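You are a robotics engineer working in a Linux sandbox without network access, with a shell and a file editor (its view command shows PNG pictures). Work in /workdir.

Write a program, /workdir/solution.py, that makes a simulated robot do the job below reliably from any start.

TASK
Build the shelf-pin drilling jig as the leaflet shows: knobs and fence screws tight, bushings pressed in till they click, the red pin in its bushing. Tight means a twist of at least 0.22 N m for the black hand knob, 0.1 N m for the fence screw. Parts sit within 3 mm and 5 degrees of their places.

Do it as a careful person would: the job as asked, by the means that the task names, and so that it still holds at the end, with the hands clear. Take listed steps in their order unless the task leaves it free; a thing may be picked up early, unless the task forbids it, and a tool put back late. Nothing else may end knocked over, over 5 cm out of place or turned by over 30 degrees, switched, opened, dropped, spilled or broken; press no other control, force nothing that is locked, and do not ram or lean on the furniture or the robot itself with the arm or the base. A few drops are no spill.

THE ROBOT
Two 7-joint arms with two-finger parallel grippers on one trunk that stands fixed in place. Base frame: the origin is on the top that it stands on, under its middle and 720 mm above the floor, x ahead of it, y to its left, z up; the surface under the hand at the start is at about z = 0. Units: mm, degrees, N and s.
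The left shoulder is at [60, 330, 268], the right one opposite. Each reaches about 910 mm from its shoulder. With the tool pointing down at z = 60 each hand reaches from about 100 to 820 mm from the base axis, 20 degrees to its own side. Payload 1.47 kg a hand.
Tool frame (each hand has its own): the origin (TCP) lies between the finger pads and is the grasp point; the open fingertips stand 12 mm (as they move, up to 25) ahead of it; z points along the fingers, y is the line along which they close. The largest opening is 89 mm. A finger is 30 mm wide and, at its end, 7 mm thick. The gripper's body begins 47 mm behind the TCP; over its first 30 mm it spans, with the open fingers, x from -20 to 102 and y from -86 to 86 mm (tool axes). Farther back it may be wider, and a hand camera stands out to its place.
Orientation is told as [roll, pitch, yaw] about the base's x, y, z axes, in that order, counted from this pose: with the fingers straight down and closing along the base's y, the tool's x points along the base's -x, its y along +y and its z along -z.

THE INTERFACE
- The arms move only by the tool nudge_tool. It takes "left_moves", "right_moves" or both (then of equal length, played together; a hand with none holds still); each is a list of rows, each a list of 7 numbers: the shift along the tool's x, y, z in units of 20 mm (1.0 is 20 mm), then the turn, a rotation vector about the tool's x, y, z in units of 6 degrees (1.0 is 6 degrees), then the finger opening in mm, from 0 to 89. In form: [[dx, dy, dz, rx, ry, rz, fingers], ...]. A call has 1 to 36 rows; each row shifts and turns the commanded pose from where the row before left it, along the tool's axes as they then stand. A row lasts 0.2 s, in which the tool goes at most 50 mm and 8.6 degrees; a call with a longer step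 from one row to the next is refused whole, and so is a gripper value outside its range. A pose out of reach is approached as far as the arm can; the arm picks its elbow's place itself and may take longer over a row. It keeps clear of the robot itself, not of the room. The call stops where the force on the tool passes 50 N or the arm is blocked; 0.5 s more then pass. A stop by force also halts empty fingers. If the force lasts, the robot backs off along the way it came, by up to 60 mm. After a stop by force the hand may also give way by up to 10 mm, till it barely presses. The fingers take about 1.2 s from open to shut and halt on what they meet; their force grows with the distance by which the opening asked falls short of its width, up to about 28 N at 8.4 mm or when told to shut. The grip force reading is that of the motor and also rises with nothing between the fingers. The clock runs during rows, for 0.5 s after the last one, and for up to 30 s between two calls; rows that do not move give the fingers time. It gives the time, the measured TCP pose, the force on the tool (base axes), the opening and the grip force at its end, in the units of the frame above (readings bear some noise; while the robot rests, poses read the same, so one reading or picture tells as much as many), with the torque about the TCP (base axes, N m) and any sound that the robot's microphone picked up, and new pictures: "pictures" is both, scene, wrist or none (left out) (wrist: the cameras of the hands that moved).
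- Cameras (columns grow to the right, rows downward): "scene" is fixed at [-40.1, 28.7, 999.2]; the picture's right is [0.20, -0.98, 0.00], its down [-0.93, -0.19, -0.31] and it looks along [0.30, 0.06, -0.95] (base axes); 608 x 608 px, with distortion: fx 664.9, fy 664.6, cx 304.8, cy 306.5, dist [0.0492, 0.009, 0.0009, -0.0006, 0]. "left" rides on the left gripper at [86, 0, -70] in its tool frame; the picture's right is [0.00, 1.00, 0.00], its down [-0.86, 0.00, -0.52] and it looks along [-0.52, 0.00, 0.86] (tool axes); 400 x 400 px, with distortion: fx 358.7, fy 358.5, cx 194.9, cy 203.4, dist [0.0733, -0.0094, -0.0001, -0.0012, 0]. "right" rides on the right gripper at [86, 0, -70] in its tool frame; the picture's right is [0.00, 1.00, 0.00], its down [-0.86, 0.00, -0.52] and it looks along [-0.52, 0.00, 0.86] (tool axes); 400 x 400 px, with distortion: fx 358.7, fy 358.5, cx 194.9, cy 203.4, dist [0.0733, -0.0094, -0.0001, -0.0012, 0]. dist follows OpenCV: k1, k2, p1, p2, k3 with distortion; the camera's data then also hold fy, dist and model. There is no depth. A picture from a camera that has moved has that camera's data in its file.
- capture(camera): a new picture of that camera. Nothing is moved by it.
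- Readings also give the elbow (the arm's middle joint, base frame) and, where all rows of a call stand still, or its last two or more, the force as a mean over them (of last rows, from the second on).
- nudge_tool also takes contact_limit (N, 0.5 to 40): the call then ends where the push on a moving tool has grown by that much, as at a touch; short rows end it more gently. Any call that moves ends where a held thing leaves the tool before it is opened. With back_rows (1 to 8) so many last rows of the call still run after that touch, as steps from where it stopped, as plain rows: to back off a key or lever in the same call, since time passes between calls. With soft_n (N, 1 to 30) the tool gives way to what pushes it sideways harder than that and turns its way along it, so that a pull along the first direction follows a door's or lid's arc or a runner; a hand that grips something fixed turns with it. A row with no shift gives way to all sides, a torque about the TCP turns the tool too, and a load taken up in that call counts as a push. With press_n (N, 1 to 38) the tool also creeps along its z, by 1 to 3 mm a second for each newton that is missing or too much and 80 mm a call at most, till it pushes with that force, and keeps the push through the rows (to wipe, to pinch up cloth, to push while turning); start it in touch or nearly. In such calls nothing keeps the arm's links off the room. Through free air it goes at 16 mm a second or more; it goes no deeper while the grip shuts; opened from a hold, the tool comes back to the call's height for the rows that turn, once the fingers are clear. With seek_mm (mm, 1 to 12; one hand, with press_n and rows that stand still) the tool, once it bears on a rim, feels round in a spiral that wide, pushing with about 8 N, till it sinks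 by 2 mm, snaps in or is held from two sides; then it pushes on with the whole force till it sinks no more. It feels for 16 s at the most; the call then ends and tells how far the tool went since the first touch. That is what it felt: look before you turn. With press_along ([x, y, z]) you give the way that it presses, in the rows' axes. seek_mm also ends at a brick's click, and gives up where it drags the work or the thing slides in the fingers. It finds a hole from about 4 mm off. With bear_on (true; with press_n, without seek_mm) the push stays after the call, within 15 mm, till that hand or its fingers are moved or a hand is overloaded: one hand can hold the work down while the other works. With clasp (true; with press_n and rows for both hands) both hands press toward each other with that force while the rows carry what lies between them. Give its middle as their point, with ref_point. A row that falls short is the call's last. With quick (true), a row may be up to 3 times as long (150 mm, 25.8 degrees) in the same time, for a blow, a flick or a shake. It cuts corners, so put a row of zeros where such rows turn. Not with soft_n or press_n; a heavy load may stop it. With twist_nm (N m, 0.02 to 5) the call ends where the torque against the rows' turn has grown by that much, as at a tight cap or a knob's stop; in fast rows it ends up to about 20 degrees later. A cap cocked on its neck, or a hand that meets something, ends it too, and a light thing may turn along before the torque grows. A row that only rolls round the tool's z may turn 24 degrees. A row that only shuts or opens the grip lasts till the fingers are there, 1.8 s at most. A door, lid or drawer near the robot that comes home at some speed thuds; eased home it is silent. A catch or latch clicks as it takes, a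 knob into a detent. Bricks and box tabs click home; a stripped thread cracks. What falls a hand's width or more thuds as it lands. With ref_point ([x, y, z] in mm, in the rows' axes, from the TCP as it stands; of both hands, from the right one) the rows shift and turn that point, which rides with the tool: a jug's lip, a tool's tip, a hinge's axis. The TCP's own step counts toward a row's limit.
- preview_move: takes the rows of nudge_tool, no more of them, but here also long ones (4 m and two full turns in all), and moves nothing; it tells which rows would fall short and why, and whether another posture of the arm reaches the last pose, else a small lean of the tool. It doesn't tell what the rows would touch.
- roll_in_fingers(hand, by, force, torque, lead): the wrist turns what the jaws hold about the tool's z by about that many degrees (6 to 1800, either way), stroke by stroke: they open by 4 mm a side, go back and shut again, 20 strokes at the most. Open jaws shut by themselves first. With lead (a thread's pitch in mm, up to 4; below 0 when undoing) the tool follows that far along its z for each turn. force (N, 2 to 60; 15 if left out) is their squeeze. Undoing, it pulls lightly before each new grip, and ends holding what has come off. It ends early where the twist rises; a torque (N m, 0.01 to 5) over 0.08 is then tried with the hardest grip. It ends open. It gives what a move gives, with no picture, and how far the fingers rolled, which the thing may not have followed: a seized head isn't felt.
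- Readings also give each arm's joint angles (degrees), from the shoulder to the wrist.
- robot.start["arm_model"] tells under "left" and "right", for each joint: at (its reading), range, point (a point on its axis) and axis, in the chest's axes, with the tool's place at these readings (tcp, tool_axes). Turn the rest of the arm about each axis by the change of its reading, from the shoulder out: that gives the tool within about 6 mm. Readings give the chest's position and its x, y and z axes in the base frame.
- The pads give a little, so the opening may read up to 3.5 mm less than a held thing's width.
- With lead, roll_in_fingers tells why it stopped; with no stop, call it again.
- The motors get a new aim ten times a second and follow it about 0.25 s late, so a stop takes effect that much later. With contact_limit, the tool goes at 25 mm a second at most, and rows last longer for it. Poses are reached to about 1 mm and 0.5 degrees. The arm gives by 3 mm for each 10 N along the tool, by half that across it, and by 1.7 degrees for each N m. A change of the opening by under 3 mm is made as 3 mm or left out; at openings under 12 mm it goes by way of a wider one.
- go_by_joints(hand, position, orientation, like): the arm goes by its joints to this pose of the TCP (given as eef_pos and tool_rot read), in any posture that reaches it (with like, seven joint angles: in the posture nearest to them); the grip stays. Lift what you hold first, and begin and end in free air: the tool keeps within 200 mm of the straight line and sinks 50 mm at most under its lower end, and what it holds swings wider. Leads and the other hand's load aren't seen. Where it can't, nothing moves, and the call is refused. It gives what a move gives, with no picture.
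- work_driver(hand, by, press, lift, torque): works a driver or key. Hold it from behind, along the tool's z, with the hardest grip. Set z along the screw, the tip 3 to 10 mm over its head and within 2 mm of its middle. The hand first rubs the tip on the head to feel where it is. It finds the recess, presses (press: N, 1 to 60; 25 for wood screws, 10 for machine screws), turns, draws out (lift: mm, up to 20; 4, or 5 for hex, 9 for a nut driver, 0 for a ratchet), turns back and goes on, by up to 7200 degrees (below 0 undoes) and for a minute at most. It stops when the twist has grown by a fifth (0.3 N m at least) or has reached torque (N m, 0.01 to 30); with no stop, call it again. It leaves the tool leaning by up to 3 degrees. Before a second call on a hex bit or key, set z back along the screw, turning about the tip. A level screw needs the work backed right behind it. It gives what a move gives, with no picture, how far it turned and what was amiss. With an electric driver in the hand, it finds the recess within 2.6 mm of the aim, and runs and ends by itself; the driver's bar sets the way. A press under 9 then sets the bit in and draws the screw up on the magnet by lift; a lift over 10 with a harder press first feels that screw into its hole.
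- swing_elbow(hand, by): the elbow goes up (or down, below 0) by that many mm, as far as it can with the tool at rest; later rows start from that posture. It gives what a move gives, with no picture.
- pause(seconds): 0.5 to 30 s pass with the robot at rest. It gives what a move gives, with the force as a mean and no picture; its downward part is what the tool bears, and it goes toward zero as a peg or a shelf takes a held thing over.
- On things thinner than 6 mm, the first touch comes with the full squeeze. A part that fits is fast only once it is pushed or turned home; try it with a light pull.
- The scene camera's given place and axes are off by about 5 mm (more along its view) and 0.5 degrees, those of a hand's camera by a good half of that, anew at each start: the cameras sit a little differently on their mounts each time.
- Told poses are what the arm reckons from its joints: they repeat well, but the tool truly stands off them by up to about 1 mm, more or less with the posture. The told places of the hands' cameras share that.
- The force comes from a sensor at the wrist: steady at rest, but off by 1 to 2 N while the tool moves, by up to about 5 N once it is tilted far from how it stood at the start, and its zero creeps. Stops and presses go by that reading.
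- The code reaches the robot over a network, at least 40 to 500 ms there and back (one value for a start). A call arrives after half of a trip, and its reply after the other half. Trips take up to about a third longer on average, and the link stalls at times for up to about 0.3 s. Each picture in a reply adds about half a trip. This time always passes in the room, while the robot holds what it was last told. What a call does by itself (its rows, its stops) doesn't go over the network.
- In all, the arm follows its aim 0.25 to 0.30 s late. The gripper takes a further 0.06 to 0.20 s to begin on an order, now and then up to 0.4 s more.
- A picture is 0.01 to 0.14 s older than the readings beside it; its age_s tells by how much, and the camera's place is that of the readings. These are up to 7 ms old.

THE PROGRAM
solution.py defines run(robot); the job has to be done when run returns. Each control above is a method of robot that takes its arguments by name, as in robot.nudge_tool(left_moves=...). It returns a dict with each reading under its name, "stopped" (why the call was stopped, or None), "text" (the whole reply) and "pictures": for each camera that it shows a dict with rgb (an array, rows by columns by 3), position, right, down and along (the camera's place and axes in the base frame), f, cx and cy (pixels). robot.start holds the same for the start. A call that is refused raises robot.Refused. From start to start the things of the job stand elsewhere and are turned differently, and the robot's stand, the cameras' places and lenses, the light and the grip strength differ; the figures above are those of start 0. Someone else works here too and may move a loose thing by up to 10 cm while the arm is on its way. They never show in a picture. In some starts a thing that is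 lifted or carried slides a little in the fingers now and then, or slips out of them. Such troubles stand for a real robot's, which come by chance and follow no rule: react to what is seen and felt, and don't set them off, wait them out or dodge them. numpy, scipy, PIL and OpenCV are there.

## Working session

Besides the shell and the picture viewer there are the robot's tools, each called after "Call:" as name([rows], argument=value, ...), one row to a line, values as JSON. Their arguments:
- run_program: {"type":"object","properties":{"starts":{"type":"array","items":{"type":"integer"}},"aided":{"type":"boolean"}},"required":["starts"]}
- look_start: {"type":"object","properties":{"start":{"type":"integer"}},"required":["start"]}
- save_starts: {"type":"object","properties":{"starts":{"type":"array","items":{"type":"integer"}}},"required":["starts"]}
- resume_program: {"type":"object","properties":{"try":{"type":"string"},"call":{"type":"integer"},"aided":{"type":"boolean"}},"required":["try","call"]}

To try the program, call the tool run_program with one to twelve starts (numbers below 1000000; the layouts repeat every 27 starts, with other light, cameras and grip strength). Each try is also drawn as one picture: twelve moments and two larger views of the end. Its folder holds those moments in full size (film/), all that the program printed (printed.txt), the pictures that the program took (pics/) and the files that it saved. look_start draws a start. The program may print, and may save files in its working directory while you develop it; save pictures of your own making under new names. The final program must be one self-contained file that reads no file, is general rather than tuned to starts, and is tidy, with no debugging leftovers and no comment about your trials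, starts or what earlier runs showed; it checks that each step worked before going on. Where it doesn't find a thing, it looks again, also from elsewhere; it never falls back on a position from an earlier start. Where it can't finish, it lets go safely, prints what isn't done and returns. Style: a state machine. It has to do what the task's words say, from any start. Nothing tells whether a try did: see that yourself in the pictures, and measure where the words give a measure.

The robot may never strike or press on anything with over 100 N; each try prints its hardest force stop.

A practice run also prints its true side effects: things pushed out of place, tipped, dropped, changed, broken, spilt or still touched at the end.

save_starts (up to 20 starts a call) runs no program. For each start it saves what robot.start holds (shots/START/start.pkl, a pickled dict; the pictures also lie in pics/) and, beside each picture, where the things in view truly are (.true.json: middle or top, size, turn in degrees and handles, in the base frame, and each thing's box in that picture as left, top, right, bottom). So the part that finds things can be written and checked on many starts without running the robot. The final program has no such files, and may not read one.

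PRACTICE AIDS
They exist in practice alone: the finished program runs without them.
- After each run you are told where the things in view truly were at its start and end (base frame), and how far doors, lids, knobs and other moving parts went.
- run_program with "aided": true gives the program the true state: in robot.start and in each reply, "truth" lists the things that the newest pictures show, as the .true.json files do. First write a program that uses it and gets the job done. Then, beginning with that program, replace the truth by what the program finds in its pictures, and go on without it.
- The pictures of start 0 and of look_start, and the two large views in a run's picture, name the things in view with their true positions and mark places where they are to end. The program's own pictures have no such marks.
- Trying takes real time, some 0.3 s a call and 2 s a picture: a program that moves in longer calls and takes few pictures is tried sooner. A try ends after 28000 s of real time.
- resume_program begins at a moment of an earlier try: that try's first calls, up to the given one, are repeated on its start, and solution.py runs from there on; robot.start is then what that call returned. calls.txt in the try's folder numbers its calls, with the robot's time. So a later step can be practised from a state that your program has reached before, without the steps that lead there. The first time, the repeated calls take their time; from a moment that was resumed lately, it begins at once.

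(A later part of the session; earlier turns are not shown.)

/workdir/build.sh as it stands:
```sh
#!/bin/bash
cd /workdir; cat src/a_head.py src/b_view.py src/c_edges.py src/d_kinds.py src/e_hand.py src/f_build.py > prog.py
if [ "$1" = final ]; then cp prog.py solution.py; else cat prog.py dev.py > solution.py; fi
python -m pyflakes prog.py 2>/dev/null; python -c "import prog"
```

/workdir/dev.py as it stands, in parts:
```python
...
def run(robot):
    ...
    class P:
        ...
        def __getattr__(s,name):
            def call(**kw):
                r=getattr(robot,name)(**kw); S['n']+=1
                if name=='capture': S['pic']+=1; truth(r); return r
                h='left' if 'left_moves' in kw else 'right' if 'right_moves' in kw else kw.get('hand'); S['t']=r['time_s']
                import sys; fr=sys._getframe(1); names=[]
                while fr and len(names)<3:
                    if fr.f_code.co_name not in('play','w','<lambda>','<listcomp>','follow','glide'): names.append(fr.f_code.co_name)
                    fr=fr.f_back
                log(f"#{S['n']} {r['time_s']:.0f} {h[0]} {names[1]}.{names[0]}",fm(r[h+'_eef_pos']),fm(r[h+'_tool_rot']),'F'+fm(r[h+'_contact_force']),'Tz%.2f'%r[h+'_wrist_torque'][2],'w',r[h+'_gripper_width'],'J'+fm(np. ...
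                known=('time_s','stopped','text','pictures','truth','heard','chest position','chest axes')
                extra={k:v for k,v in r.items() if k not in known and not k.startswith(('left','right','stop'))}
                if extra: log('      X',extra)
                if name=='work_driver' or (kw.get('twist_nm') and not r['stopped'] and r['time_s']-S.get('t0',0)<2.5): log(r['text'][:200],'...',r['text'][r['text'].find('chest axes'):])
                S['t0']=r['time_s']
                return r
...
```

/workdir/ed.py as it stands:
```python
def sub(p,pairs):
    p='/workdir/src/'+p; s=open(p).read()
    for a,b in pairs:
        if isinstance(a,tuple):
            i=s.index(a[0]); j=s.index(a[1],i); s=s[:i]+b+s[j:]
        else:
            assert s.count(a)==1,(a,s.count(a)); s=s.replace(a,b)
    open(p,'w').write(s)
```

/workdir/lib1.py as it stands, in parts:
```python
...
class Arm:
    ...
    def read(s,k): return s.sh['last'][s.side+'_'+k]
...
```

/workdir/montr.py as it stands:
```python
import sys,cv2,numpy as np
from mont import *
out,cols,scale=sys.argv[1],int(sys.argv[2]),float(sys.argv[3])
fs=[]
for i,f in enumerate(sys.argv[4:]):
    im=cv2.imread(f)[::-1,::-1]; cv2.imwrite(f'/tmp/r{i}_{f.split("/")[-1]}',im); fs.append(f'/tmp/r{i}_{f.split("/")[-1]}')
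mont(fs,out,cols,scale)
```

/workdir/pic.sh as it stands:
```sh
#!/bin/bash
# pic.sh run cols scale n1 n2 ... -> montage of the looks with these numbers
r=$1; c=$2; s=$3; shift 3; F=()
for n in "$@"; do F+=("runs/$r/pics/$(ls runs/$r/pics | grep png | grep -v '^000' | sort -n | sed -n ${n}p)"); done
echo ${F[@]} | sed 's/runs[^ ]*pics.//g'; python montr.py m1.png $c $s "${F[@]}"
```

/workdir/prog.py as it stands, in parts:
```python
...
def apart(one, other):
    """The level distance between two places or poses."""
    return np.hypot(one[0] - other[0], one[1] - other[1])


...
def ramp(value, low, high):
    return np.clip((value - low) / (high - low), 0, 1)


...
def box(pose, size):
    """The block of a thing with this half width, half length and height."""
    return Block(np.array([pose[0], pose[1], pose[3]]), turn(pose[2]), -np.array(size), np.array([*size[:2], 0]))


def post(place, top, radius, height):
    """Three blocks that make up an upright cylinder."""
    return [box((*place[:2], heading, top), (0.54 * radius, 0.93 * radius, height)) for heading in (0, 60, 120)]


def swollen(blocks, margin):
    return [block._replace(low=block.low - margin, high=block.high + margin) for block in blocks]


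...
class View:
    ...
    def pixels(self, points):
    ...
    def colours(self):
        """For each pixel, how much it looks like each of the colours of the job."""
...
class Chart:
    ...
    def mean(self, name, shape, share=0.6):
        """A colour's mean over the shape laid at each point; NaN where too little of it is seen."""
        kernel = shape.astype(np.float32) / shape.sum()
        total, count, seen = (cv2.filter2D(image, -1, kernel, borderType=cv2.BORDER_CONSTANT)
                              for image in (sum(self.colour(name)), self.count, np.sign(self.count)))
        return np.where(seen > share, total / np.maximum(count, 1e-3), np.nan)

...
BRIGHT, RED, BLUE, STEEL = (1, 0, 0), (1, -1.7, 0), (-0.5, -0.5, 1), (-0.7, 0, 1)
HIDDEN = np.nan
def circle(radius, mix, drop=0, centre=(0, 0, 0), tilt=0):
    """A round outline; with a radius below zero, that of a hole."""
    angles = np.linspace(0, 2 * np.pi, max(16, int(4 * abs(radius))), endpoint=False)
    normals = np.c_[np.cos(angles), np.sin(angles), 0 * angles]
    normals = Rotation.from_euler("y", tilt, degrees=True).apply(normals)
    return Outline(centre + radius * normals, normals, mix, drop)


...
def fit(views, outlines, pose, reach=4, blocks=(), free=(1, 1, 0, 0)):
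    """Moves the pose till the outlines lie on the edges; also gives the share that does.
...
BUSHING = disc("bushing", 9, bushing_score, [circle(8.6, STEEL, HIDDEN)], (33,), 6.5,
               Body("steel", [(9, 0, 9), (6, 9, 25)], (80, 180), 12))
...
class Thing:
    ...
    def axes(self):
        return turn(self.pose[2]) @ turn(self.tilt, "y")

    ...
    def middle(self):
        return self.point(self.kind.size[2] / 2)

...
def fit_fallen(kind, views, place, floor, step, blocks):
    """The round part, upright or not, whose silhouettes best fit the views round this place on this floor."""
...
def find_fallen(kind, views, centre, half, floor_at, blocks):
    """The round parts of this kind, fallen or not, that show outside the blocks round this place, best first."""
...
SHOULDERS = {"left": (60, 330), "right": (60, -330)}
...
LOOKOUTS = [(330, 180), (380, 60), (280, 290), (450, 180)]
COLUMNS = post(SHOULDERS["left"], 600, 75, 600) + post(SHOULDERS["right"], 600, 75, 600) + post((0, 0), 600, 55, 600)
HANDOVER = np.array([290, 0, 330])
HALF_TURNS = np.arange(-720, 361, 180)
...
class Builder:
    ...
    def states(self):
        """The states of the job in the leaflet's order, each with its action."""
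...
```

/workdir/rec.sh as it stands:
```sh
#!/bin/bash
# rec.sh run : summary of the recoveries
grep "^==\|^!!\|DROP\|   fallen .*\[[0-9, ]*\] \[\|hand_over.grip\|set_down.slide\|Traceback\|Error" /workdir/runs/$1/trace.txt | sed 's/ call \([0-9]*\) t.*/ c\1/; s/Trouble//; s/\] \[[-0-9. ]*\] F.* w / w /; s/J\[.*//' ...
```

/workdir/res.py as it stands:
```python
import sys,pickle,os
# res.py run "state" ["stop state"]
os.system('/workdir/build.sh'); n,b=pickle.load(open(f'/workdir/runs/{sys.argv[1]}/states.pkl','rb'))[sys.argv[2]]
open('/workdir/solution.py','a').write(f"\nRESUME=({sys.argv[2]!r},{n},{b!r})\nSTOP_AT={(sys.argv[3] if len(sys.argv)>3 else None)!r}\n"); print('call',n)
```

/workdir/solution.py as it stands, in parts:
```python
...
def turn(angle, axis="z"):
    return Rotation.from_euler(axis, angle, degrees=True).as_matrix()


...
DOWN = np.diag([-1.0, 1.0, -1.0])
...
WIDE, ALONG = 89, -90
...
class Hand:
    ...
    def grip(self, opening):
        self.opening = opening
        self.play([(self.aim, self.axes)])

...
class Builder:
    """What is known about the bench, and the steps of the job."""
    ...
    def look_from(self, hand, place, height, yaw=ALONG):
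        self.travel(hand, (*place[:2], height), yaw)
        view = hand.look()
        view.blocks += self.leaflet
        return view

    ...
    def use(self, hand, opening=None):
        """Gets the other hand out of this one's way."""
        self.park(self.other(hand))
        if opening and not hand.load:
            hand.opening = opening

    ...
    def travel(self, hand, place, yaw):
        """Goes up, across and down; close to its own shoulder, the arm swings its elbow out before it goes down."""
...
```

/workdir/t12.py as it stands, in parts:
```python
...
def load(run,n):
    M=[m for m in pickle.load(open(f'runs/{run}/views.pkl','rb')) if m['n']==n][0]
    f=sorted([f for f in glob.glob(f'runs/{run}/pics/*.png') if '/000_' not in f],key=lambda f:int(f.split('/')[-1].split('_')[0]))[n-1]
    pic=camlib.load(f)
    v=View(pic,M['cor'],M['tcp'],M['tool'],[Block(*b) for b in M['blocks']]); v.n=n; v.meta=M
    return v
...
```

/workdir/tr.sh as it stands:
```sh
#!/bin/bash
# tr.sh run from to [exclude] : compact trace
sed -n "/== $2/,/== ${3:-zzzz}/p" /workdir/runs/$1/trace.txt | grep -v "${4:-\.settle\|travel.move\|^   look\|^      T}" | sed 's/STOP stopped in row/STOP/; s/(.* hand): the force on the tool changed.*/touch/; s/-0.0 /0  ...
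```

```bash
cd /workdir && cat t12.py t30.py drop.txt; W=900 ./rec.sh 049_start189 | tail -3; python -c "
import pickle;d=pickle.load(open('runs/049_start189/states.pkl','rb'));print([(k,v[0]) for k,v in d.items()])"
```

```text
import pickle,json,glob,sys,cv2,numpy as np
from prog import *
import camlib
def load(run,n):
    M=[m for m in pickle.load(open(f'runs/{run}/views.pkl','rb')) if m['n']==n][0]
    f=sorted([f for f in glob.glob(f'runs/{run}/pics/*.png') if '/000_' not in f],key=lambda f:int(f.split('/')[-1].split('_')[0]))[n-1]
    pic=camlib.load(f)
    v=View(pic,M['cor'],M['tcp'],M['tool'],[Block(*b) for b in M['blocks']]); v.n=n; v.meta=M
    return v
if __name__=='__main__':
    ims=[]
    for run,n in (('022_start40',34),('022_start40',33),('022_start31',46)):
        v=load(run,n)
        ys,zs=np.meshgrid(np.arange(-50,50,0.2),np.arange(-25,32,0.2))
        P=v.tcp+np.stack([0*ys+15,ys,zs],-1)@v.tool.T
        im=(np.clip(v.sample(v.rgb,P),0,1)**0.55*255).astype(np.uint8).copy()
        for y in range(-50,50,10): cv2.line(im,((y+50)*5,0),((y+50)*5,8),(255,255,0),1); cv2.putText(im,str(y),((y+50)*5,18),0,0.35,(255,255,0))
        for z in range(-20,32,10): cv2.line(im,(0,(z+25)*5),(500,(z+25)*5),(255,0,0),1); cv2.putText(im,str(z),(2,(z+25)*5-2),0,0.35,(255,255,0))
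        ims.append(im); print(v.meta['width'])
    cv2.imwrite('m1.png',np.hstack(ims)[...,::-1])
# bench-wide search test through Builder.survey
import sys,time,json,pickle,numpy as np,t12,t27,prog
from prog import *
np.set_printoptions(suppress=True,precision=0)
_ff=prog.find_fallen
for r in ('108','119','124'):
    run=f'035_start{r}'; M=[m for m in pickle.load(open(f'runs/{run}/views.pkl','rb')) if m['state']=='shoot' and m['tcp'][2]>300]
    V=[t12.load(run,m['n']) for m in M]; T=json.load(open(f'runs/{run}/landed.json'))
    def ff(kind,*a):
        t0=time.time(); F=_ff(kind,*a); print('  ',kind.name,'%.0fs'%(time.time()-t0))
        for f in F:
            near=min(T,key=lambda t:apart(t['centre'],f.middle))
            print('     ',f.middle,'tilt %.0f q %.2f'%(f.tilt,f.score),(near['name'],near.get('tilt')) if apart(near['centre'],f.middle)<12 else '-')
        return F
    prog.find_fallen=ff
    for name in sorted({t['name'] for t in T if t['name'] in t27.K and t.get('tilt',0)>8}):
        k=t27.K[name]; V=[t12.load(run,m['n']) for m in M]
        b=Builder.__new__(Builder); b.left=b.right=None; b.use=lambda *a:None; it=iter(V+V[-1:]); b.look_from=lambda *a:next(it)
        base=[t for t in T if 'base' in t['name']][0]; b.jig=b.bench=np.array([*base['centre'][:2],0,18.])
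        b.seated,b.things,b.leaflet,b.doubted,b.surveys,b.wanted,b.unchecked=[],[],[],[],1,k,None
        _sb=b.search_bench; b.search_bench=lambda kind,*a: _sb(kind,*a) if kind is k else 0
        print(run,name,[(t['centre'],t.get('tilt')) for t in T if t['name']==name]); b.survey()
        print('   =>',*['%s t%.0f s%.2f;'%(th.middle,th.tilt,th.share) for th in b.things if th.kind.size==k.size])
DROP={'spacer':1,'knob':1,'bushing':0.6,'pin':1,'fence':1,'screw':1}; SKIP=('washer','tighten','drive')
== start knob 2 c351 ;!! start knob 2 ('the knob is not where it was')
== start knob 2 c379 ;!! start knob 2 ('the knob is not where it was')
== start knob 2 c406 ;!! start knob 2 ('the knob is not where it was')
[('clear the hands', 0), ('find the jig', 3), ('calibrate the left hand', 5), ('calibrate the right hand', 20), ('survey the bench', 36), ('fit spacer 1', 53), ('fit spacer 2', 76), ('fit guide bar 1', 95), ('fit washer 1', 130), ('fit washer 2', 152), ('start knob 1', 198), ('start knob 2', 223), ('start knob 2+1', 258), ('start knob 2+2', 298), ('start knob 2+3', 325), ('start knob 2+4', 351), ('start knob 2+5', 379), ('start knob 2+6', 406)]
```

```bash
cd /workdir && python -c "
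import pickle;d=pickle.load(open('runs/049_start200/states.pkl','rb'));print([(k,v[0]) for k,v in d.items() if 'bush' in k])"; W=400 ./rec.sh 049_start200 | tail -8; grep "fallen bushing" runs/049_start200/trace.txt | cut -c1-100 | head -12; cat x3.py; cat runs/050_start200/printed.txt | head -30
```

```text
[('press in bushing 1', 430), ('press in bushing 2', 458), ('press in bushing 3', 489), ('press in bushing 4', 514), ('press in bushing 5', 537), ('press in bushing 6', 558), ('press in bushing 6+1', 598), ('press in bushing 6+2', 623), ('press in bushing 6+3', 654), ('press in bushing 6+4', 690), ('press in bushing 6+5', 717), ('press in bushing 6+6', 743)]
== tighten knob 1 c263
== tighten knob 2 c348
== press in bushing 1 c430
== press in bushing 2 c458
== press in bushing 3 c489
== press in bushing 4 c514
== press in bushing 5 c537
== press in bushing 6 c558 ;!! press in bushing 6 ('the bushing has slipped from the fingers') |c598 ;!! press in bushing 6 OutOfReach('the right hand did not get to its place') |c623 ;!! press in bushing 6 OutOfReach('the left hand did not get to its place') |c654 ;!! press in bushing 6 ('the bushing is not where it was') |c690 ;!! press in bushing 6 OutOfReach('the right hand did not get to its 
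   fallen bushing  [490.4 338.7 8.3] head 189 tilt 80 q 0.68
   fallen bushing  [536.1 341.3 8.3] head -2 tilt 80 q 0.57
   fallen bushing  [110.0 370.8 8.3] head 349 tilt 80 q 0.43
   fallen bushing  [495.0 -58.1 8.3] head 280 tilt 80 q 0.41
   fallen bushing  [490.2 338.6 8.3] head 189 tilt 80 q 0.69
   fallen bushing  [533.4 340.8 8.3] head 188 tilt 80 q 0.54
   fallen bushing  [495.4 -56.7 8.3] head 279 tilt 80 q 0.51
   fallen bushing  [493.9 -27.0 8.3] head 86 tilt 80 q 0.42
   fallen bushing  [490.5 338.9 8.3] head 190 tilt 80 q 0.64
   fallen bushing  [541.4 341.2 8.3] head -3 tilt 80 q 0.59
   fallen bushing  [495.3 -53.9 8.3] head 279 tilt 80 q 0.47
   fallen bushing  [493.6 -23.6 8.3] head 277 tilt 80 q 0.41

def run(robot):
    L,Rr=Hand(robot,'left'),Hand(robot,'right')
    def rows(h,path,w):
        out=[]; aim,ax=h.aim,h.axes
        for p,a in path:
            out.append([float(v) for v in (*(ax.T@(p-aim)/20),*(Rotation.from_matrix(ax.T@a).as_rotvec(degrees=True)/6),w)]); aim,ax=p,a
        return out
    def st(h,t): print(t,h.reading('eef_pos'),h.joints,h.reading('elbow'),h.reply.get('stopped'))
    az=40; u=turn(az)[:,0]; S=np.array([60,330,0.])
    L.opening=30
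    L.move((S+230*u+(0,0,200),az-180)); st(L,'L')
    L.look()
    for lean in (25,30,35,40):
        ax=turn(az-180)@DOWN@turn(-lean,'y')
        if ax[:,2]@u>0: ax=turn(az-180)@DOWN@turn(lean,'y'); print('sign +')
        path=[(L.aim,ax)]+[(S+r*u+(0,0,z),ax) for r,z in ((180,100),(160,40))]+[(S+r*u+(0,0,32),ax) for r in range(150,59,-5)]
        r=robot.preview_move(left_moves=rows(L,path,30)); t=r['text']
        import re; m=re.search(r'row (\d+)',t)
        print(lean,'first short r',150-5*(int(m[1])-4) if m else None,t[t.find('('):][:260].replace('\n',' '))
L [236.4 478.4 200.1] [ 15.6 -71.1 -42.4 157.9 -39.7  87.7  40.9] [-185.   434.9  399. ] None
25 first short r 90 (row 16: the arm would meet the robot's body; short by 6.0 mm and 0.0 degrees; no clear posture reaches the last pose from here)
30 first short r 90 (row 16: the arm would meet the robot's body; short by 7.0 mm and 0.0 degrees; no clear posture reaches the last pose from here)
35 first short r 95 (row 15: the arm would meet the robot's body; short by 3.0 mm and 0.0 degrees; no clear posture reaches the last pose from here)
40 first short r 95 (row 15: the arm would meet the robot's body; short by 4.0 mm and 0.0 degrees; no clear posture reaches the last pose from here)
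```

```bash
cd /workdir && W=170 ./tr.sh 049_start200 "press in bushing 6 call 558" "press in bushing 6 call 654" "\.settle\|^      T\|find [^b]" | tail -62 | cut -c1-150 | head -64
```

```text
   look 85
#609 1234 l travel.move [391.9 159.5 319.6] y-89.9 w 88.9 J[34 -6 -2]  
   look 86
#611 1236 l travel.move [322.3 159.9 320.3] y-89.9 w 88.9 J[35 -2 -1]  
   look 87
#613 1239 l travel.move [192.0 139.0 319.9] y-90.4 w 88.9 J[41 9 7]  
   look 88
#615 1244 l travel.move [299.1 540.0 320.3] y-89.8 Tz0.03 w 88.9 J[23 -42 -31]  
#616 1248 r travel.move [375.3 -160.2 318.9] y-90.0 Tz-0.04 w 88.9 J[31 -2 -1]  
   look 89
#618 1250 r travel.move [275.1 -190.6 319.5] y-90.0 Tz-0.03 w 88.9 J[33 -0 -0]  
   look 90
#620 1253 r travel.move [326.3 -410.8 319.4] y-90.1 Tz-0.04 w 88.9 J[24 -27 -19]  
   look 91
#622 1257 r travel.move [193.5 -120.9 319.9] y-90.0 Tz-0.04 w 88.9 J[34 15 11]  
   look 92
   find bushing [83, 84, 85, 86, 87] [131.3 378.3 0 33.0] 0.67*0.54 [487.8 482.3 0 33.0] 0.65*0.47
   find bushing [83, 84, 85, 86, 87, 88, 89, 90, 91, 92] [131.3 378.3 0 33.0] 0.67*0.56
   fallen bushing  [490.2 338.6 8.3] head 189 tilt 80 q 0.69
   fallen bushing  [533.4 340.8 8.3] head 188 tilt 80 q 0.54
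   fallen bushing  [495.4 -56.7 8.3] head 279 tilt 80 q 0.51
   fallen bushing  [493.9 -27.0 8.3] head 86 tilt 80 q 0.42
== press in bushing 6 call 623 t 1256.6
#624 1265 r travel.move [300.7 -538.3 319.6] y-89.9 Tz-0.04 w 88.9 J[28 -44 -33]  
#625 1267 r unwind.take_posture [300.7 -538.3 319.4] y-89.9 Tz-0.04 w 88.9 J[10 -36 -23]  
#626 1271 l travel.move [137.6 385.0 320.5] y-90.2 w 28.9 J[-73 10 10]  
#627 1272 l travel.move [137.6 385.1 320.6] y-90.2 w 28.9 J[-73 10 10]  
#628 1273 l travel.move [137.6 385.1 320.6] y-90.2 w 28.9 J[-73 10 10]  
!! press in bushing 6 OutOfReach('the left hand did not get to its place')
#629 1275 l travel.move [299.6 540.3 319.9] y-90.0 w 28.9 J[-83 30 18]  
#630 1278 l unwind.take_posture [299.3 540.0 320.1] y-89.9 w 28.9 J[10 -36 -23]  
#631 1282 l travel.move [329.1 179.8 320.2] y-89.9 w 88.9 J[22 6 3]  
   look 93
#633 1290 l travel.move [327.4 421.4 320.2] y-90.1 w 88.9 J[12 -21 -14]  
   look 94
#635 1292 l travel.move [377.3 501.2 320.2] y-90.1 w 88.9 J[13 -33 -15]  
   look 95
#637 1294 l travel.move [428.0 421.2 319.9] y-90.1 w 88.9 J[17 -25 -10]  
   look 96
#639 1298 l travel.move [428.4 211.5 319.8] y-90.0 w 88.9 J[26 -7 -2]  
   look 97
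#641 1300 l travel.move [358.7 211.2 320.2] y-89.9 w 88.9 J[28 -5 -3]  
   look 98
#643 1302 l travel.move [228.5 190.0 319.9] y-90.0 w 88.9 J[32 5 4]  
   look 99
#645 1306 l travel.move [300.3 540.6 320.0] y-90.1 w 88.9 J[26 -43 -32]  
#646 1307 l unwind.take_posture [299.9 540.1 319.6] y-90.1 w 88.9 J[10 -36 -23]  
#647 1311 r travel.move [410.9 -107.6 319.9] y-89.9 Tz-0.03 w 88.9 J[27 4 1]  
   look 100
#649 1313 r travel.move [311.1 -138.2 319.6] y-89.9 Tz-0.03 w 88.9 J[29 6 3]  
   look 101
#651 1316 r travel.move [361.6 -358.2 321.2] y-90.3 Tz-0.03 w 88.9 J[19 -18 -11]  
   look 102
#653 1320 r travel.move [230.2 -68.3 319.9] y-89.9 Tz-0.04 w 88.9 J[32 18 11]  
   look 103
   find bushing [94, 95, 96, 97, 98] [489.5 481.8 0 33.0] 0.42*0.56
   find bushing [94, 95, 96, 97, 98, 99, 100, 101, 102, 103]
   fallen bushing  [490.5 338.9 8.3] head 190 tilt 80 q 0.64
   fallen bushing  [541.4 341.2 8.3] head -3 tilt 80 q 0.59
   fallen bushing  [495.3 -53.9 8.3] head 279 tilt 80 q 0.47
   fallen bushing  [493.6 -23.6 8.3] head 277 tilt 80 q 0.41
== press in bushing 6 call 654 t 1319.8
```

```bash
cd /workdir && ./pic.sh 049_start200 3 1 73 83 84 85 94 95; grep " T drill" runs/049_start200/trace.txt | tail -3
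```

```text
638_left.png 662_left.png 664_left.png 666_left.png 693_left.png 695_left.png
      T drill bushing [242.0, 103.0, 53.0] -72.0 0
      T drill bushing [241.0, 71.0, 53.0] -92.0 0
      T drill bushing [240.0, 39.0, 53.0] -90.0 0
```

View /workdir/m1.png

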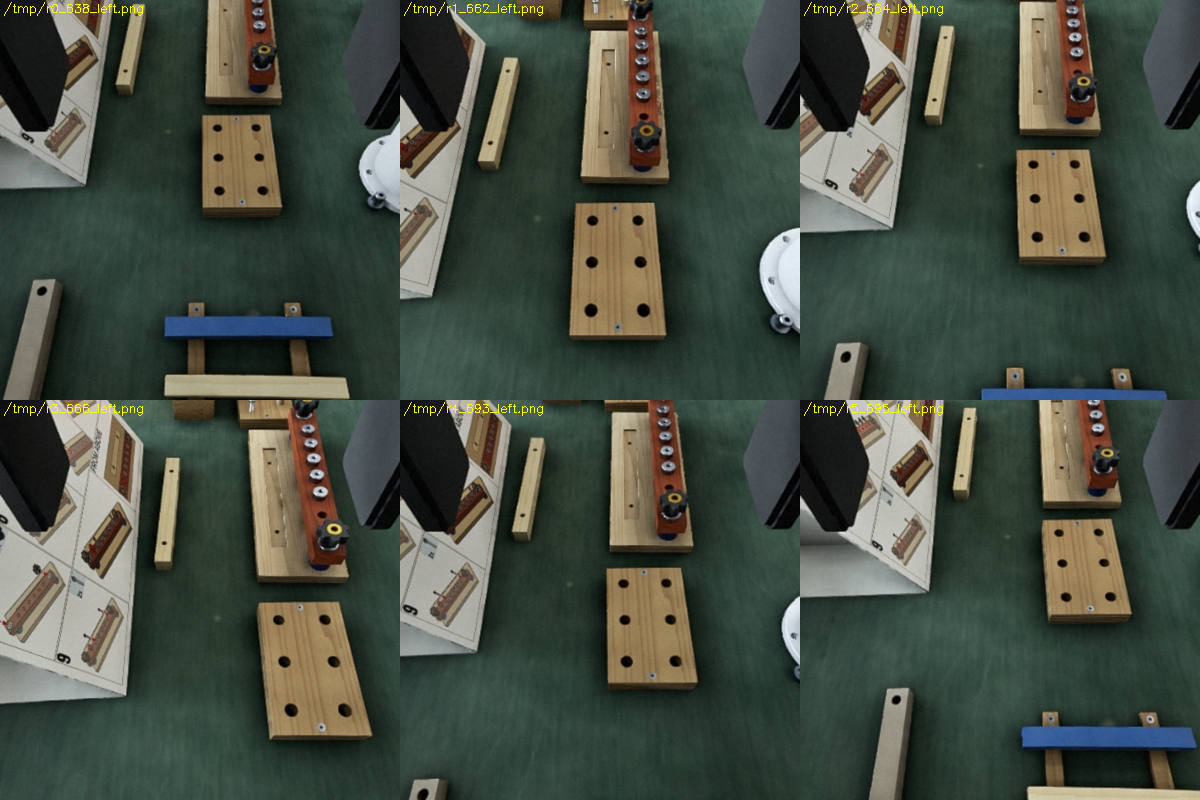

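```bash
cd /workdir && cat > x4.py <<'E'

def _exp(b,seat):
    h=b.left; b.use(h,WIDE); S=np.array([60,330,0.])
    for az,r,z in ((39,230,220),(39,195,130),(5,200,160),(73,200,160),(-40,220,220),(-70,200,320)):
        try:
            b.look_from(h,S+r*turn(az)[:,0],z,az-180)
        except Trouble as t: print(az,t)
    raise SystemExit
Builder.fit_bushing=_exp
E
python res.py 049_start200 "press in bushing 6+1" && cat x4.py >> solution.py
```

```text
call 598
```

Call:
resume_program(try="049_start200", call=598, aided=true)

```text
start 200: the program ran to its end; ended at 1231 s after 16 calls; force stops 0; side effects: none; picture: runs/052_start200/film.png
truly, at the start (base frame, mm): jig base middle [270.0, 60.0, 37.0], turned -90.0 degrees; guide bar middle [384.0, 47.0, 9.0], turned -91.0 degrees; jig fence middle [440.0, 77.0, 10.0], turned -92.0 degrees; jig spacer middle [365.0, 276.0, 10.0], turned -98.0 degrees; fender washer middle [254.0, -165.0, 29.0], turned -90.0 degrees; jig spacer middle [376.0, 334.0, 10.0], turned -87.0 degrees; fender washer middle [254.0, -225.0, 29.0], turned -90.0 degrees; index pin middle [306.0, -245.0, 26.0], turned -90.0 degrees; drill bushing middle [254.0, 365.0, 21.0], turned -90.0 degrees; drill bushing middle [254.0, 315.0, 21.0], turned -90.0 degrees; drill bushing middle [254.0, 265.0, 21.0], turned -90.0 degrees; drill bushing middle [306.0, 365.0, 21.0], turned -90.0 degrees; drill bushing middle [306.0, 315.0, 21.0], turned -90.0 degrees; drill bushing middle [306.0, 265.0, 21.0], turned -90.0 degrees; black hand knob middle [424.0, 230.0, 11.0], turned -106.0 degrees; fence screw middle [306.0, -145.0, 21.0], turned -90.0 degrees
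truly, at the end (base frame, mm): 
calls 614 t 1230.8 cpu 0
```

```bash
cd /workdir && cut -c1-140 runs/052_start200/trace.txt | tail -22; ./pic.sh 052_start200 3 1 1 2 3 4 5 6
```

```text
== press in bushing 6 call 598 t 0
#599 1207 r travel.move [300.5 -539.2 319.0] [-0.2 0.0 -90.0] F[0.2 0.5 -0.2] Tz-0.03 w 88.9 J[22 -42 -30]  
#600 1210 l travel.move [238.4 475.4 219.8] [0.0 -0.1 -141.0] F[0.1 0.7 0.7] Tz0.01 w 88.9 J[19 -41 -38]  
   look 1
#602 1212 l travel.move [211.0 453.5 220.4] [-0.1 0.1 -141.0] F[0.4 0.8 0.5] Tz0.02 w 88.9 J[15 -35 -34]  
#603 1213 l travel.move [211.2 452.4 130.0] [-0.1 0.0 -141.0] F[0.2 0.8 0.6] Tz0.02 w 88.9 J[9 -50 -49]  
   look 2
#605 1216 l travel.move [259.0 347.8 159.8] [0.1 0.2 -174.9] F[0.1 0.8 0.5] Tz0.03 w 88.9 J[37 -39 -37]  
#606 1217 l travel.move [258.9 347.7 159.7] [0.0 0.2 -175.0] F[0.2 0.8 0.6] Tz0.03 w 88.9 J[37 -39 -37]  
   look 3
#608 1221 l travel.move [117.8 522.5 160.2] [-0.1 0.0 -107.0] F[0.4 0.5 0.4] Tz0.02 w 88.9 J[-12 -49 -50]  
#609 1222 l travel.move [118.4 521.4 160.4] [-0.1 0.0 -107.1] F[0.4 0.7 0.5] Tz0.01 w 88.9 J[-12 -49 -50]  
   look 4
#611 1228 l travel.move [227.5 188.9 219.9] [0.0 -0.2 139.9] F[0.1 0.9 0.5] Tz0.02 w 88.9 J[12 22 19]  
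   look 5
#613 1231 l travel.move [128.0 143.2 319.8] [-0.1 0.1 110.0] F[0.2 0.6 0.5] Tz0.03 w 88.9 J[26 22 20]  
   look 6
658_right.png 661_left.png 664_left.png 667_left.png 670_left.png 672_left.png
```

View /workdir/m1.png

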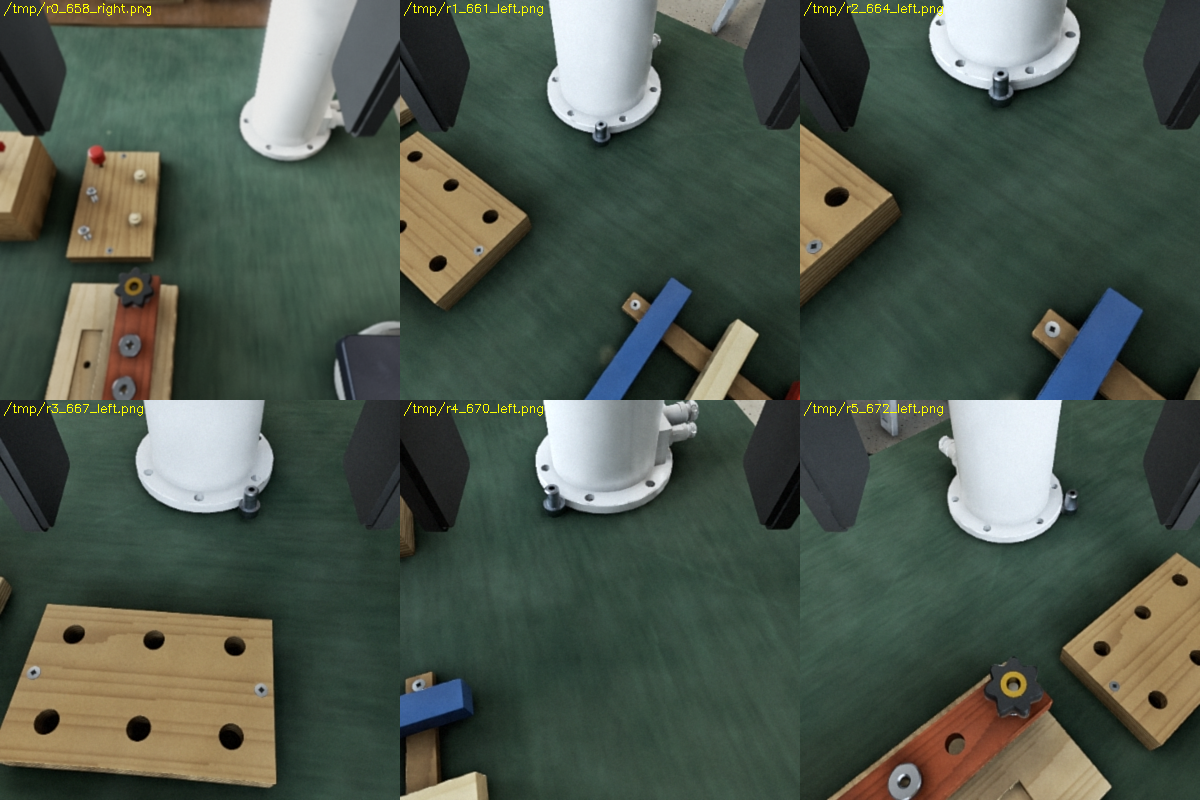

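```bash
cd /workdir && python - <<'E'
s=open('t12.py').read()
s=s.replace("""    M=[m for m in pickle.load(open(f'runs/{run}/views.pkl','rb')) if m['n']==n][0]
    f=sorted([f for f in glob.glob(f'runs/{run}/pics/*.png') if '/000_' not in f],key=lambda f:int(f.split('/')[-1].split('_')[0]))[n-1]
""","""    A=pickle.load(open(f'runs/{run}/views.pkl','rb')); M=[m for m in A if m['n']==n][0]
    f=sorted([f for f in glob.glob(f'runs/{run}/pics/*.png') if '/000_' not in f],key=lambda f:int(f.split('/')[-1].split('_')[0]))[n-1-A[-1]['n']]
""")
open('t12.py','w').write(s)
E
cat > t41.py <<'E'
import t12,cv2,numpy as np
from prog import *
V=[t12.load('052_start200',n) for n in range(1,7)]
for r,z in ((63,0),(63,8),(63,10),(63,12),(64,10)):
    p,q=fit(V[:5],[circle(r,BRIGHT,HIDDEN)],(60,330,0,z),4); print(r,z,p.round(1),round(q,2))
ims=[]
for v in V:
    im=cv2.resize((v.rgb*255).astype(np.uint8),None,fx=3,fy=3,interpolation=cv2.INTER_CUBIC)
    for r,z in ((63,0),(63,9),(45,9),(45,60),(45,120)):
        u,w=v.pixels(np.array([60,330,z])+r*circle(20,BRIGHT).normals)
        for a,b in zip(u,w): cv2.circle(im,(int(a*3+1),int(b*3+1)),1,(255,0,0),-1)
    u,w=v.pixels(np.array([[75,340,15.]])); x0,y0=int(np.clip(u[0]*3-270,0,660)),int(np.clip(w[0]*3-200,0,800))
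    ims.append(im[y0:y0+400,x0:x0+540])
cv2.imwrite('m1.png',np.vstack([np.hstack(ims[k:k+2]) for k in (0,2,4)])[...,::-1])
t=fit_fallen(BUSHING,V,(115,375),0,0.5,post((60,330),10,64,10)+post((60,330),600,47,600)); print(t.middle,t.tilt,t.score,apart(t.middle,(60,330)))
E
python t41.py
```

```text
63 0 [ 60.8 329.    0.    0. ] 0.12
63 8 [ 60.3 328.5   0.    8. ] 0.3
63 10 [ 60.6 329.    0.   10. ] 0.48
63 12 [ 61.5 329.3   0.   12. ] 0.2
64 10 [ 61.8 329.6   0.   10. ] 0.2
[109.53595912 369.12631018   8.25550116] 80.0 0.34618318045600627 63.12431698069429
```

View /workdir/m1.png

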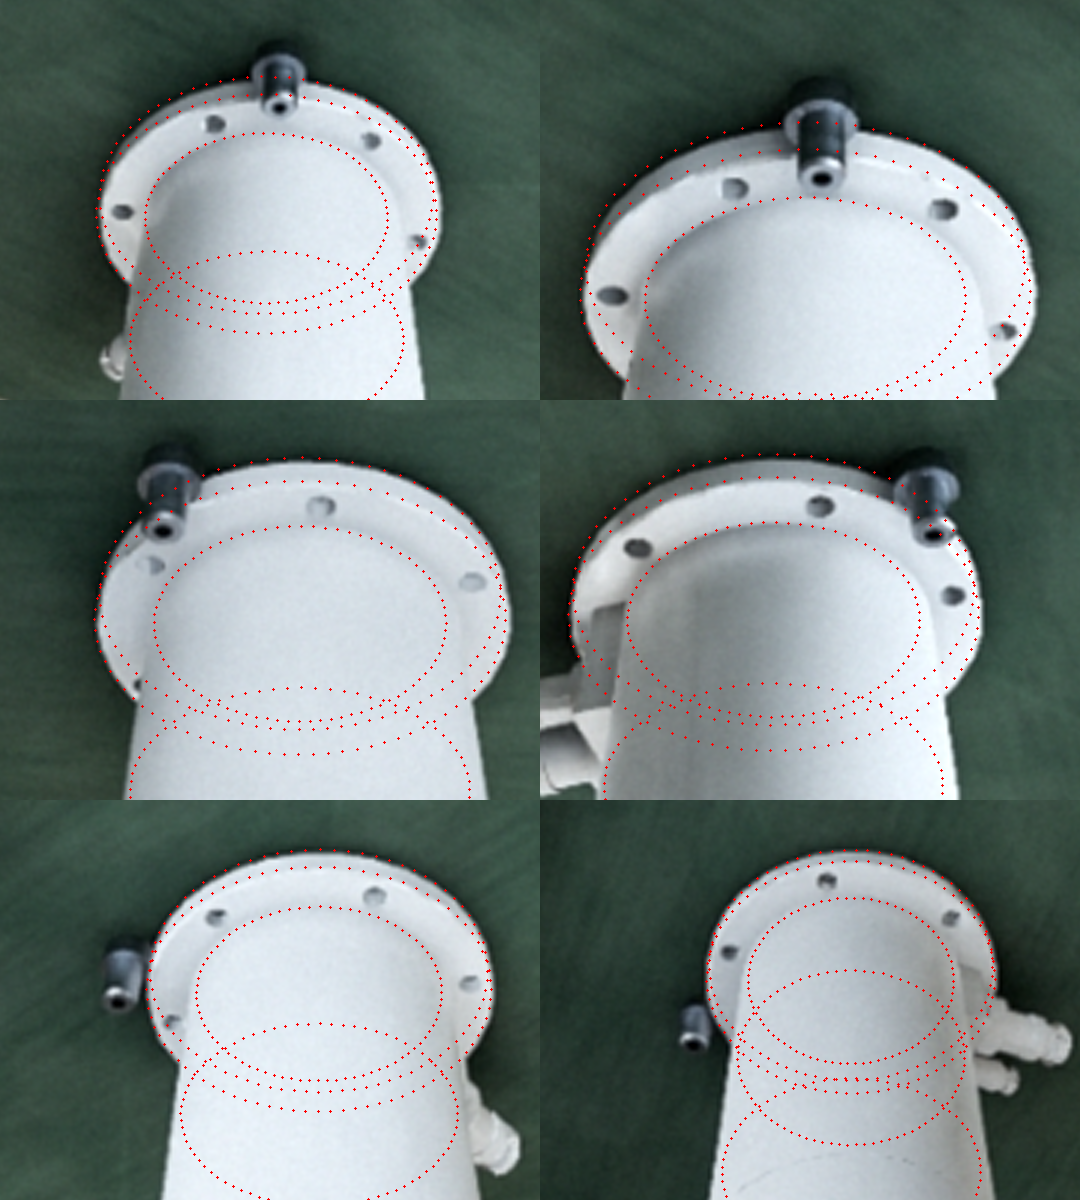

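```bash
cd /workdir && cp -r src src_bak_0940 && python - <<'E'
from ed import sub
sub('a_head.py',[('''    """Three blocks that make up an upright cylinder."""
    return [box((*place[:2], heading, top), (0.54 * radius, 0.93 * radius, height)) for heading in (0, 60, 120)]
''','''    """Blocks that make up an upright cylinder."""
    count = 3 if radius < 20 else 6
    size = radius * np.sin(np.pi / 2 / count), radius * np.cos(np.pi / 2 / count)
    return [box((*place[:2], heading, top), (*np.multiply(size, 1 + 0.7 / count ** 2), height))
            for heading in range(0, 180, 180 // count)]
''')])
sub('f_build.py',[('''COLUMNS = post(SHOULDERS["left"], 600, 75, 600) + post(SHOULDERS["right"], 600, 75, 600) + post((0, 0), 600, 55, 600)
''','''COLUMNS = post((0, 0), 600, 55, 600) + [
    block for x, y in SHOULDERS.values() for block in (*post((x, y), 10, 63, 10), *post((x, y), 150, 51, 150),
                                                       *post((x, y), 600, 75, 450), box((x - 80, y, 0, 60), (35, 25, 60)))]
''')])
E
./build.sh; cat > t41.py <<'E'
import t12,cv2,numpy as np
from prog import *
V=[t12.load('052_start200',n) for n in range(1,7)]
for S in ([0,1,2,3,4],[4,5],[2,3,4],[0,2,3,4,5],[3,4,5]):
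  for m in (1.5,4):
    F=find_fallen(BUSHING,[V[k] for k in S],(115,375),30,lambda p:0,swollen(COLUMNS,m))
    print(S,m,[(t.middle.round(),round(t.tilt),round(t.score,2),round(apart(t.middle,(60,330)))) for t in F])
t=fit_fallen(BUSHING,V[4:],(117,376),0,0.5,swollen(COLUMNS,1.5)); print(t.middle,t.tilt,t.score)
ims=[]
for v in V[2:]:
    u,w=v.pixels(np.array([[117,376,12.]])); x0,y0=int(u[0])-30,int(w[0])-30
    ims.append(np.vstack([cv2.resize(a[y0:y0+60,x0:x0+60],None,fx=5,fy=5) for a in (v.rgb,*[np.dstack([v.colours[c]]*3) for c in('steel','other')])]))
cv2.imwrite('m1.png',(np.hstack(ims)[...,::-1]*255))
E
python t41.py
```

```text
[0, 1, 2, 3, 4] 1.5 [(array([ 82., 382.,   8.]), 80, np.float64(0.5), 56)]
[0, 1, 2, 3, 4] 4 [(array([116., 363.,   8.]), 80, np.float64(0.43), 65)]
[4, 5] 1.5 [(array([109., 374.,   8.]), 80, np.float64(0.47), 66)]
[4, 5] 4 [(array([110., 369.,  11.]), 68, np.float64(0.47), 64)]
[2, 3, 4] 1.5 []
[2, 3, 4] 4 [(array([113., 366.,   8.]), 80, np.float64(0.41), 64)]
[0, 2, 3, 4, 5] 1.5 [(array([ 82., 382.,   8.]), 80, np.float64(0.47), 56), (array([112., 366.,   8.]), 80, np.float64(0.41), 63)]
[0, 2, 3, 4, 5] 4 [(array([113., 366.,   8.]), 80, np.float64(0.44), 64)]
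[3, 4, 5] 1.5 [(array([111., 370.,  11.]), 77, np.float64(0.44), 65)]
[3, 4, 5] 4 [(array([112., 368.,   8.]), 80, np.float64(0.45), 65)]
[111.96927137 377.27868228   8.25550116] 80.0 0.5021512185461003[ WARN:0@3.747] global loadsave.cpp:1063 imwrite_ Unsupported depth image for selected encoder is fallbacked to CV_8U.
```

View /workdir/m1.png

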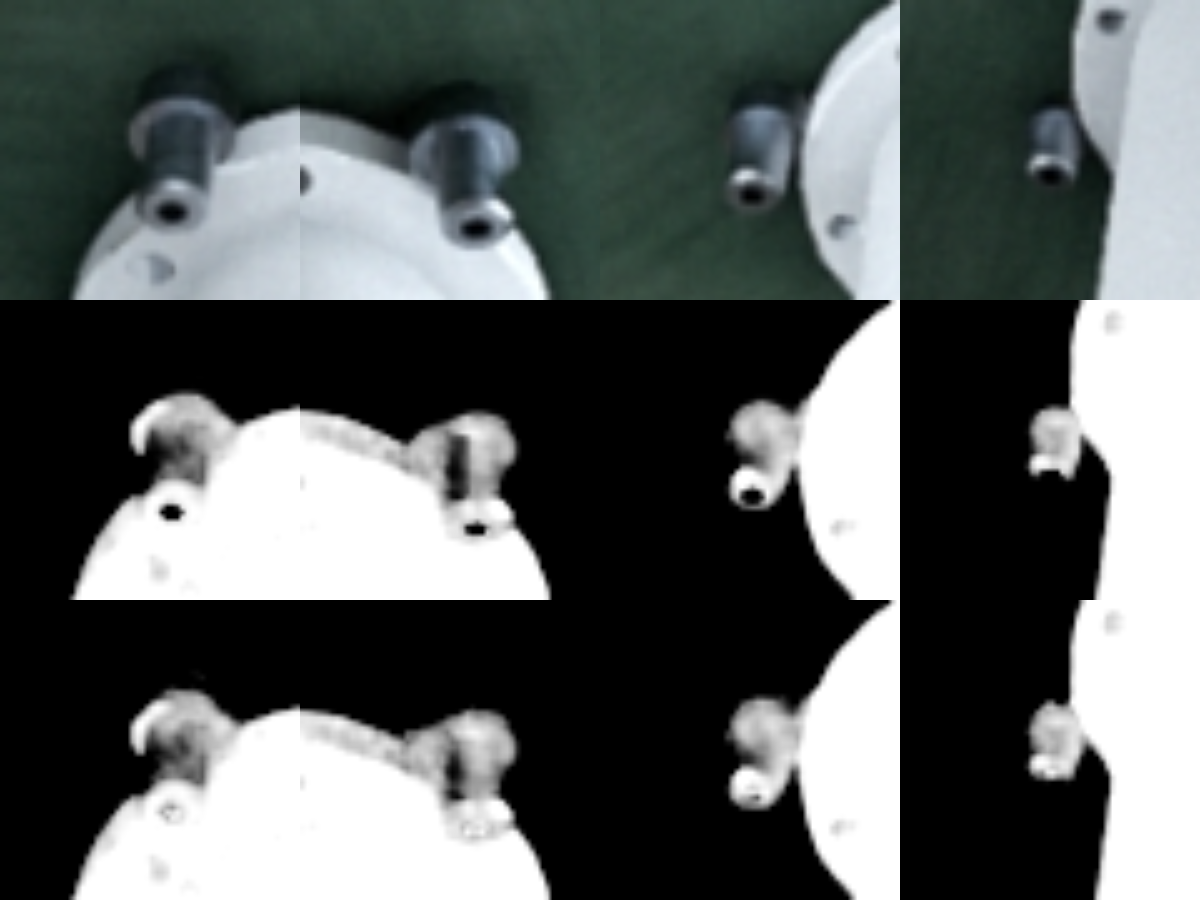

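```bash
cd /workdir && cat > t42.py <<'E'
import t12,cv2,pickle,numpy as np
from prog import *
rows=[]
for run in ('049_start200','049_start189','049_start192'):
    A=[m for m in pickle.load(open(f'runs/{run}/views.pkl','rb')) if m['side']=='left' and np.linalg.norm(m['tcp']-(330,180,320))<5]
    V=[t12.load(run,m['n']) for m in A]; print(run,[m['n'] for m in A],[v.rgb.mean().round(3) for v in V])
    ims=[]
    for a,b in ((V[0],V[1]),(V[1],V[2])):
        old,new=(cv2.GaussianBlur(v.rgb,(0,0),0.7) for v in (a,b)); K=np.ones((5,5))
        ch=np.maximum(cv2.erode(old,K)-new,new-cv2.dilate(old,K)).max(2)
        ims.append(np.dstack([ramp(ch,0.01,0.06)]*3)); print((a.eye-b.eye).round(1),np.degrees(Rotation.from_matrix(a.axes.T@b.axes).magnitude()).round(2),np.median(new/old,axis=(0,1)).round(3))
    rows.append(np.hstack([V[1].rgb,*ims]))
cv2.imwrite('m1.png',(np.vstack(rows)[...,::-1]*255).astype(np.uint8))
E
python t42.py
```

```text
049_start200 [1, 71, 82, 93, 108, 119, 130] [np.float32(0.319), np.float32(0.286), np.float32(0.278), np.float32(0.292), np.float32(0.291), np.float32(0.297), np.float32(0.291)]
[0.5 0.1 0.7] 0.5 [0.971 0.976 0.975]
[ 0.5 -1.9  0.7] 0.24 [0.971 0.972 0.971]
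049_start189 [1, 48, 62, 74, 86, 98, 110] [np.float32(0.365), np.float32(0.35), np.float32(0.325), np.float32(0.341), np.float32(0.313), np.float32(0.352), np.float32(0.342)]
[-2.  -1.6  3.5] 0.91 [1.01 1.02 1.02]
[ 1.7  0.2 -0.2] 0.24 [0.925 0.927 0.926]
049_start192 [1, 44, 86, 112, 129, 150] [np.float32(0.505), np.float32(0.423), np.float32(0.438), np.float32(0.464), np.float32(0.477), np.float32(0.48)]
[ 0.8 -2.7 -2.5] 0.69 [0.861 0.865 0.86 ]
[ 0.  -0.1  0.4] 0.26 [1.043 1.043 1.042]
```

View /workdir/m1.png

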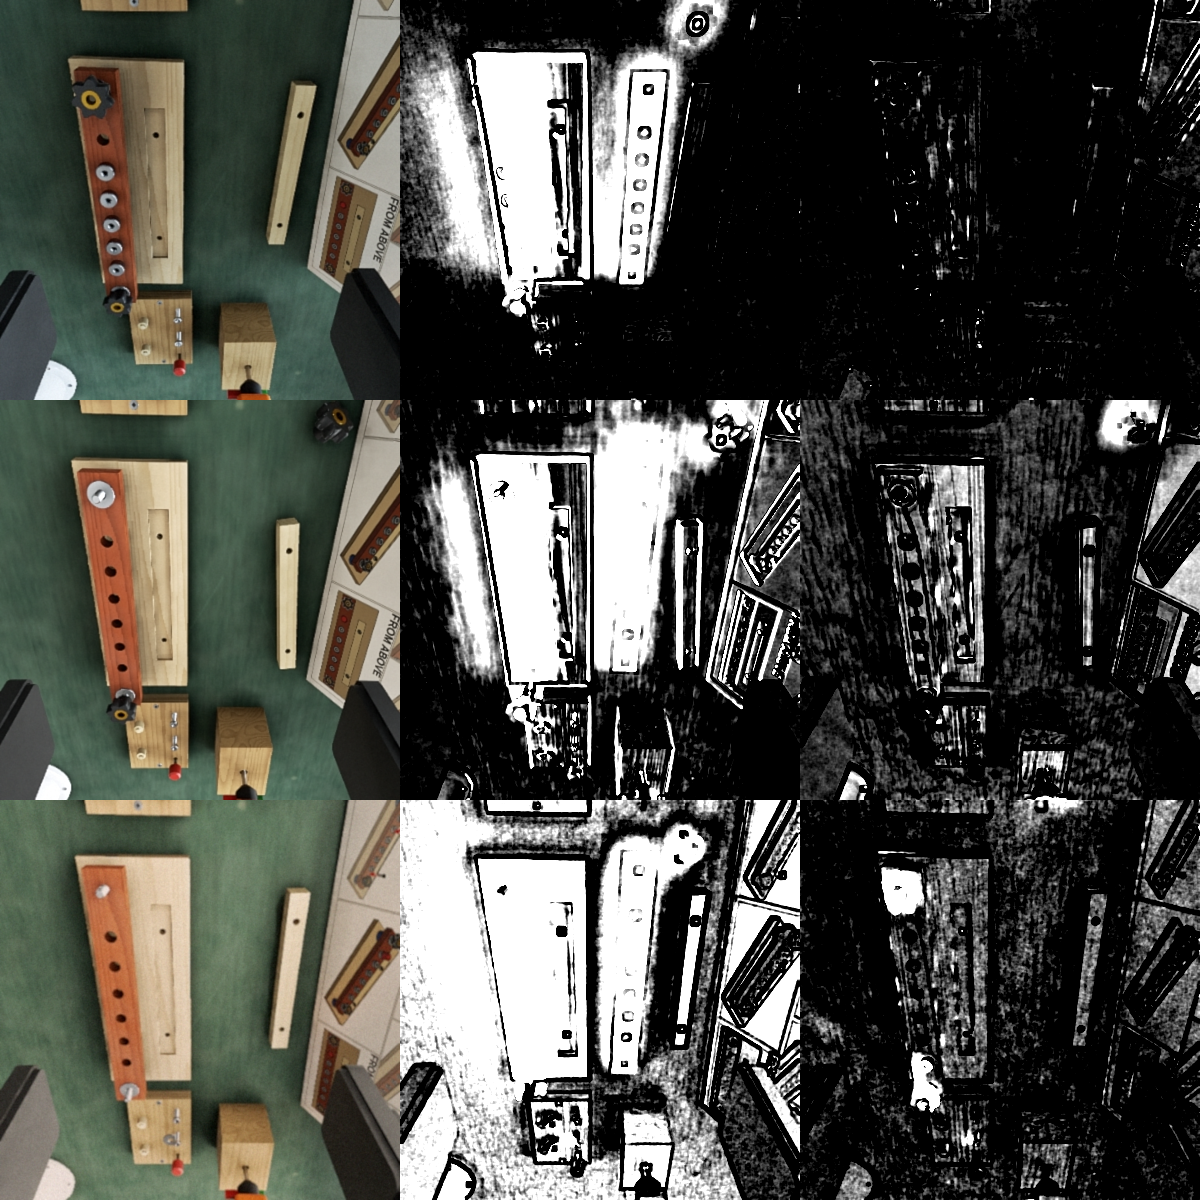

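```bash
cd /workdir && cat > x4.py <<'E'

def _exp(b,seat):
    import re
    h=b.left; b.use(h,WIDE); S=np.array([60,330,0.]); az=39; u=turn(az)[:,0]
    def rows(path,w):
        out=[]; aim,ax=h.aim,h.axes
        for p,a in path:
            out.append([float(v) for v in (*(ax.T@(p-aim)/20),*(Rotation.from_matrix(ax.T@a).as_rotvec(degrees=True)/6),w)]); aim,ax=p,a
        return out
    b.travel(h,S+205*u+(0,0,190),az-180)
    for w in (30,60,89):
      h.grip(w)
      for lean in (18,21,24,28,36):
        ax=turn(az-180)@DOWN@turn(-lean,'y'); out=[]
        for z in (30,45):
            path=[(S+r*u+(0,0,zz),ax) for r,zz in ((170,160),(150,100),(130,z))]+[(S+r*u+(0,0,z),ax) for r in range(116,59,-2)]
            t=b.robot.preview_move(left_moves=rows(path,w))['text']; m=re.search(r'row (\d+): (.*?); short by ([\d.]+)',t)
            out.append((116-2*(int(m[1])-4)+float(m[3]),m[2][-14:]) if m else None)
        print(w,lean,out)
    raise SystemExit
Builder.fit_bushing=_exp
E
python res.py 049_start200 "press in bushing 6+1" && cat x4.py >> solution.py && sed -i "s/h='left' if 'left_moves'/if name=='preview_move': return r\n                h='left' if 'left_moves'/" solution.py
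```

```text
call 598
```

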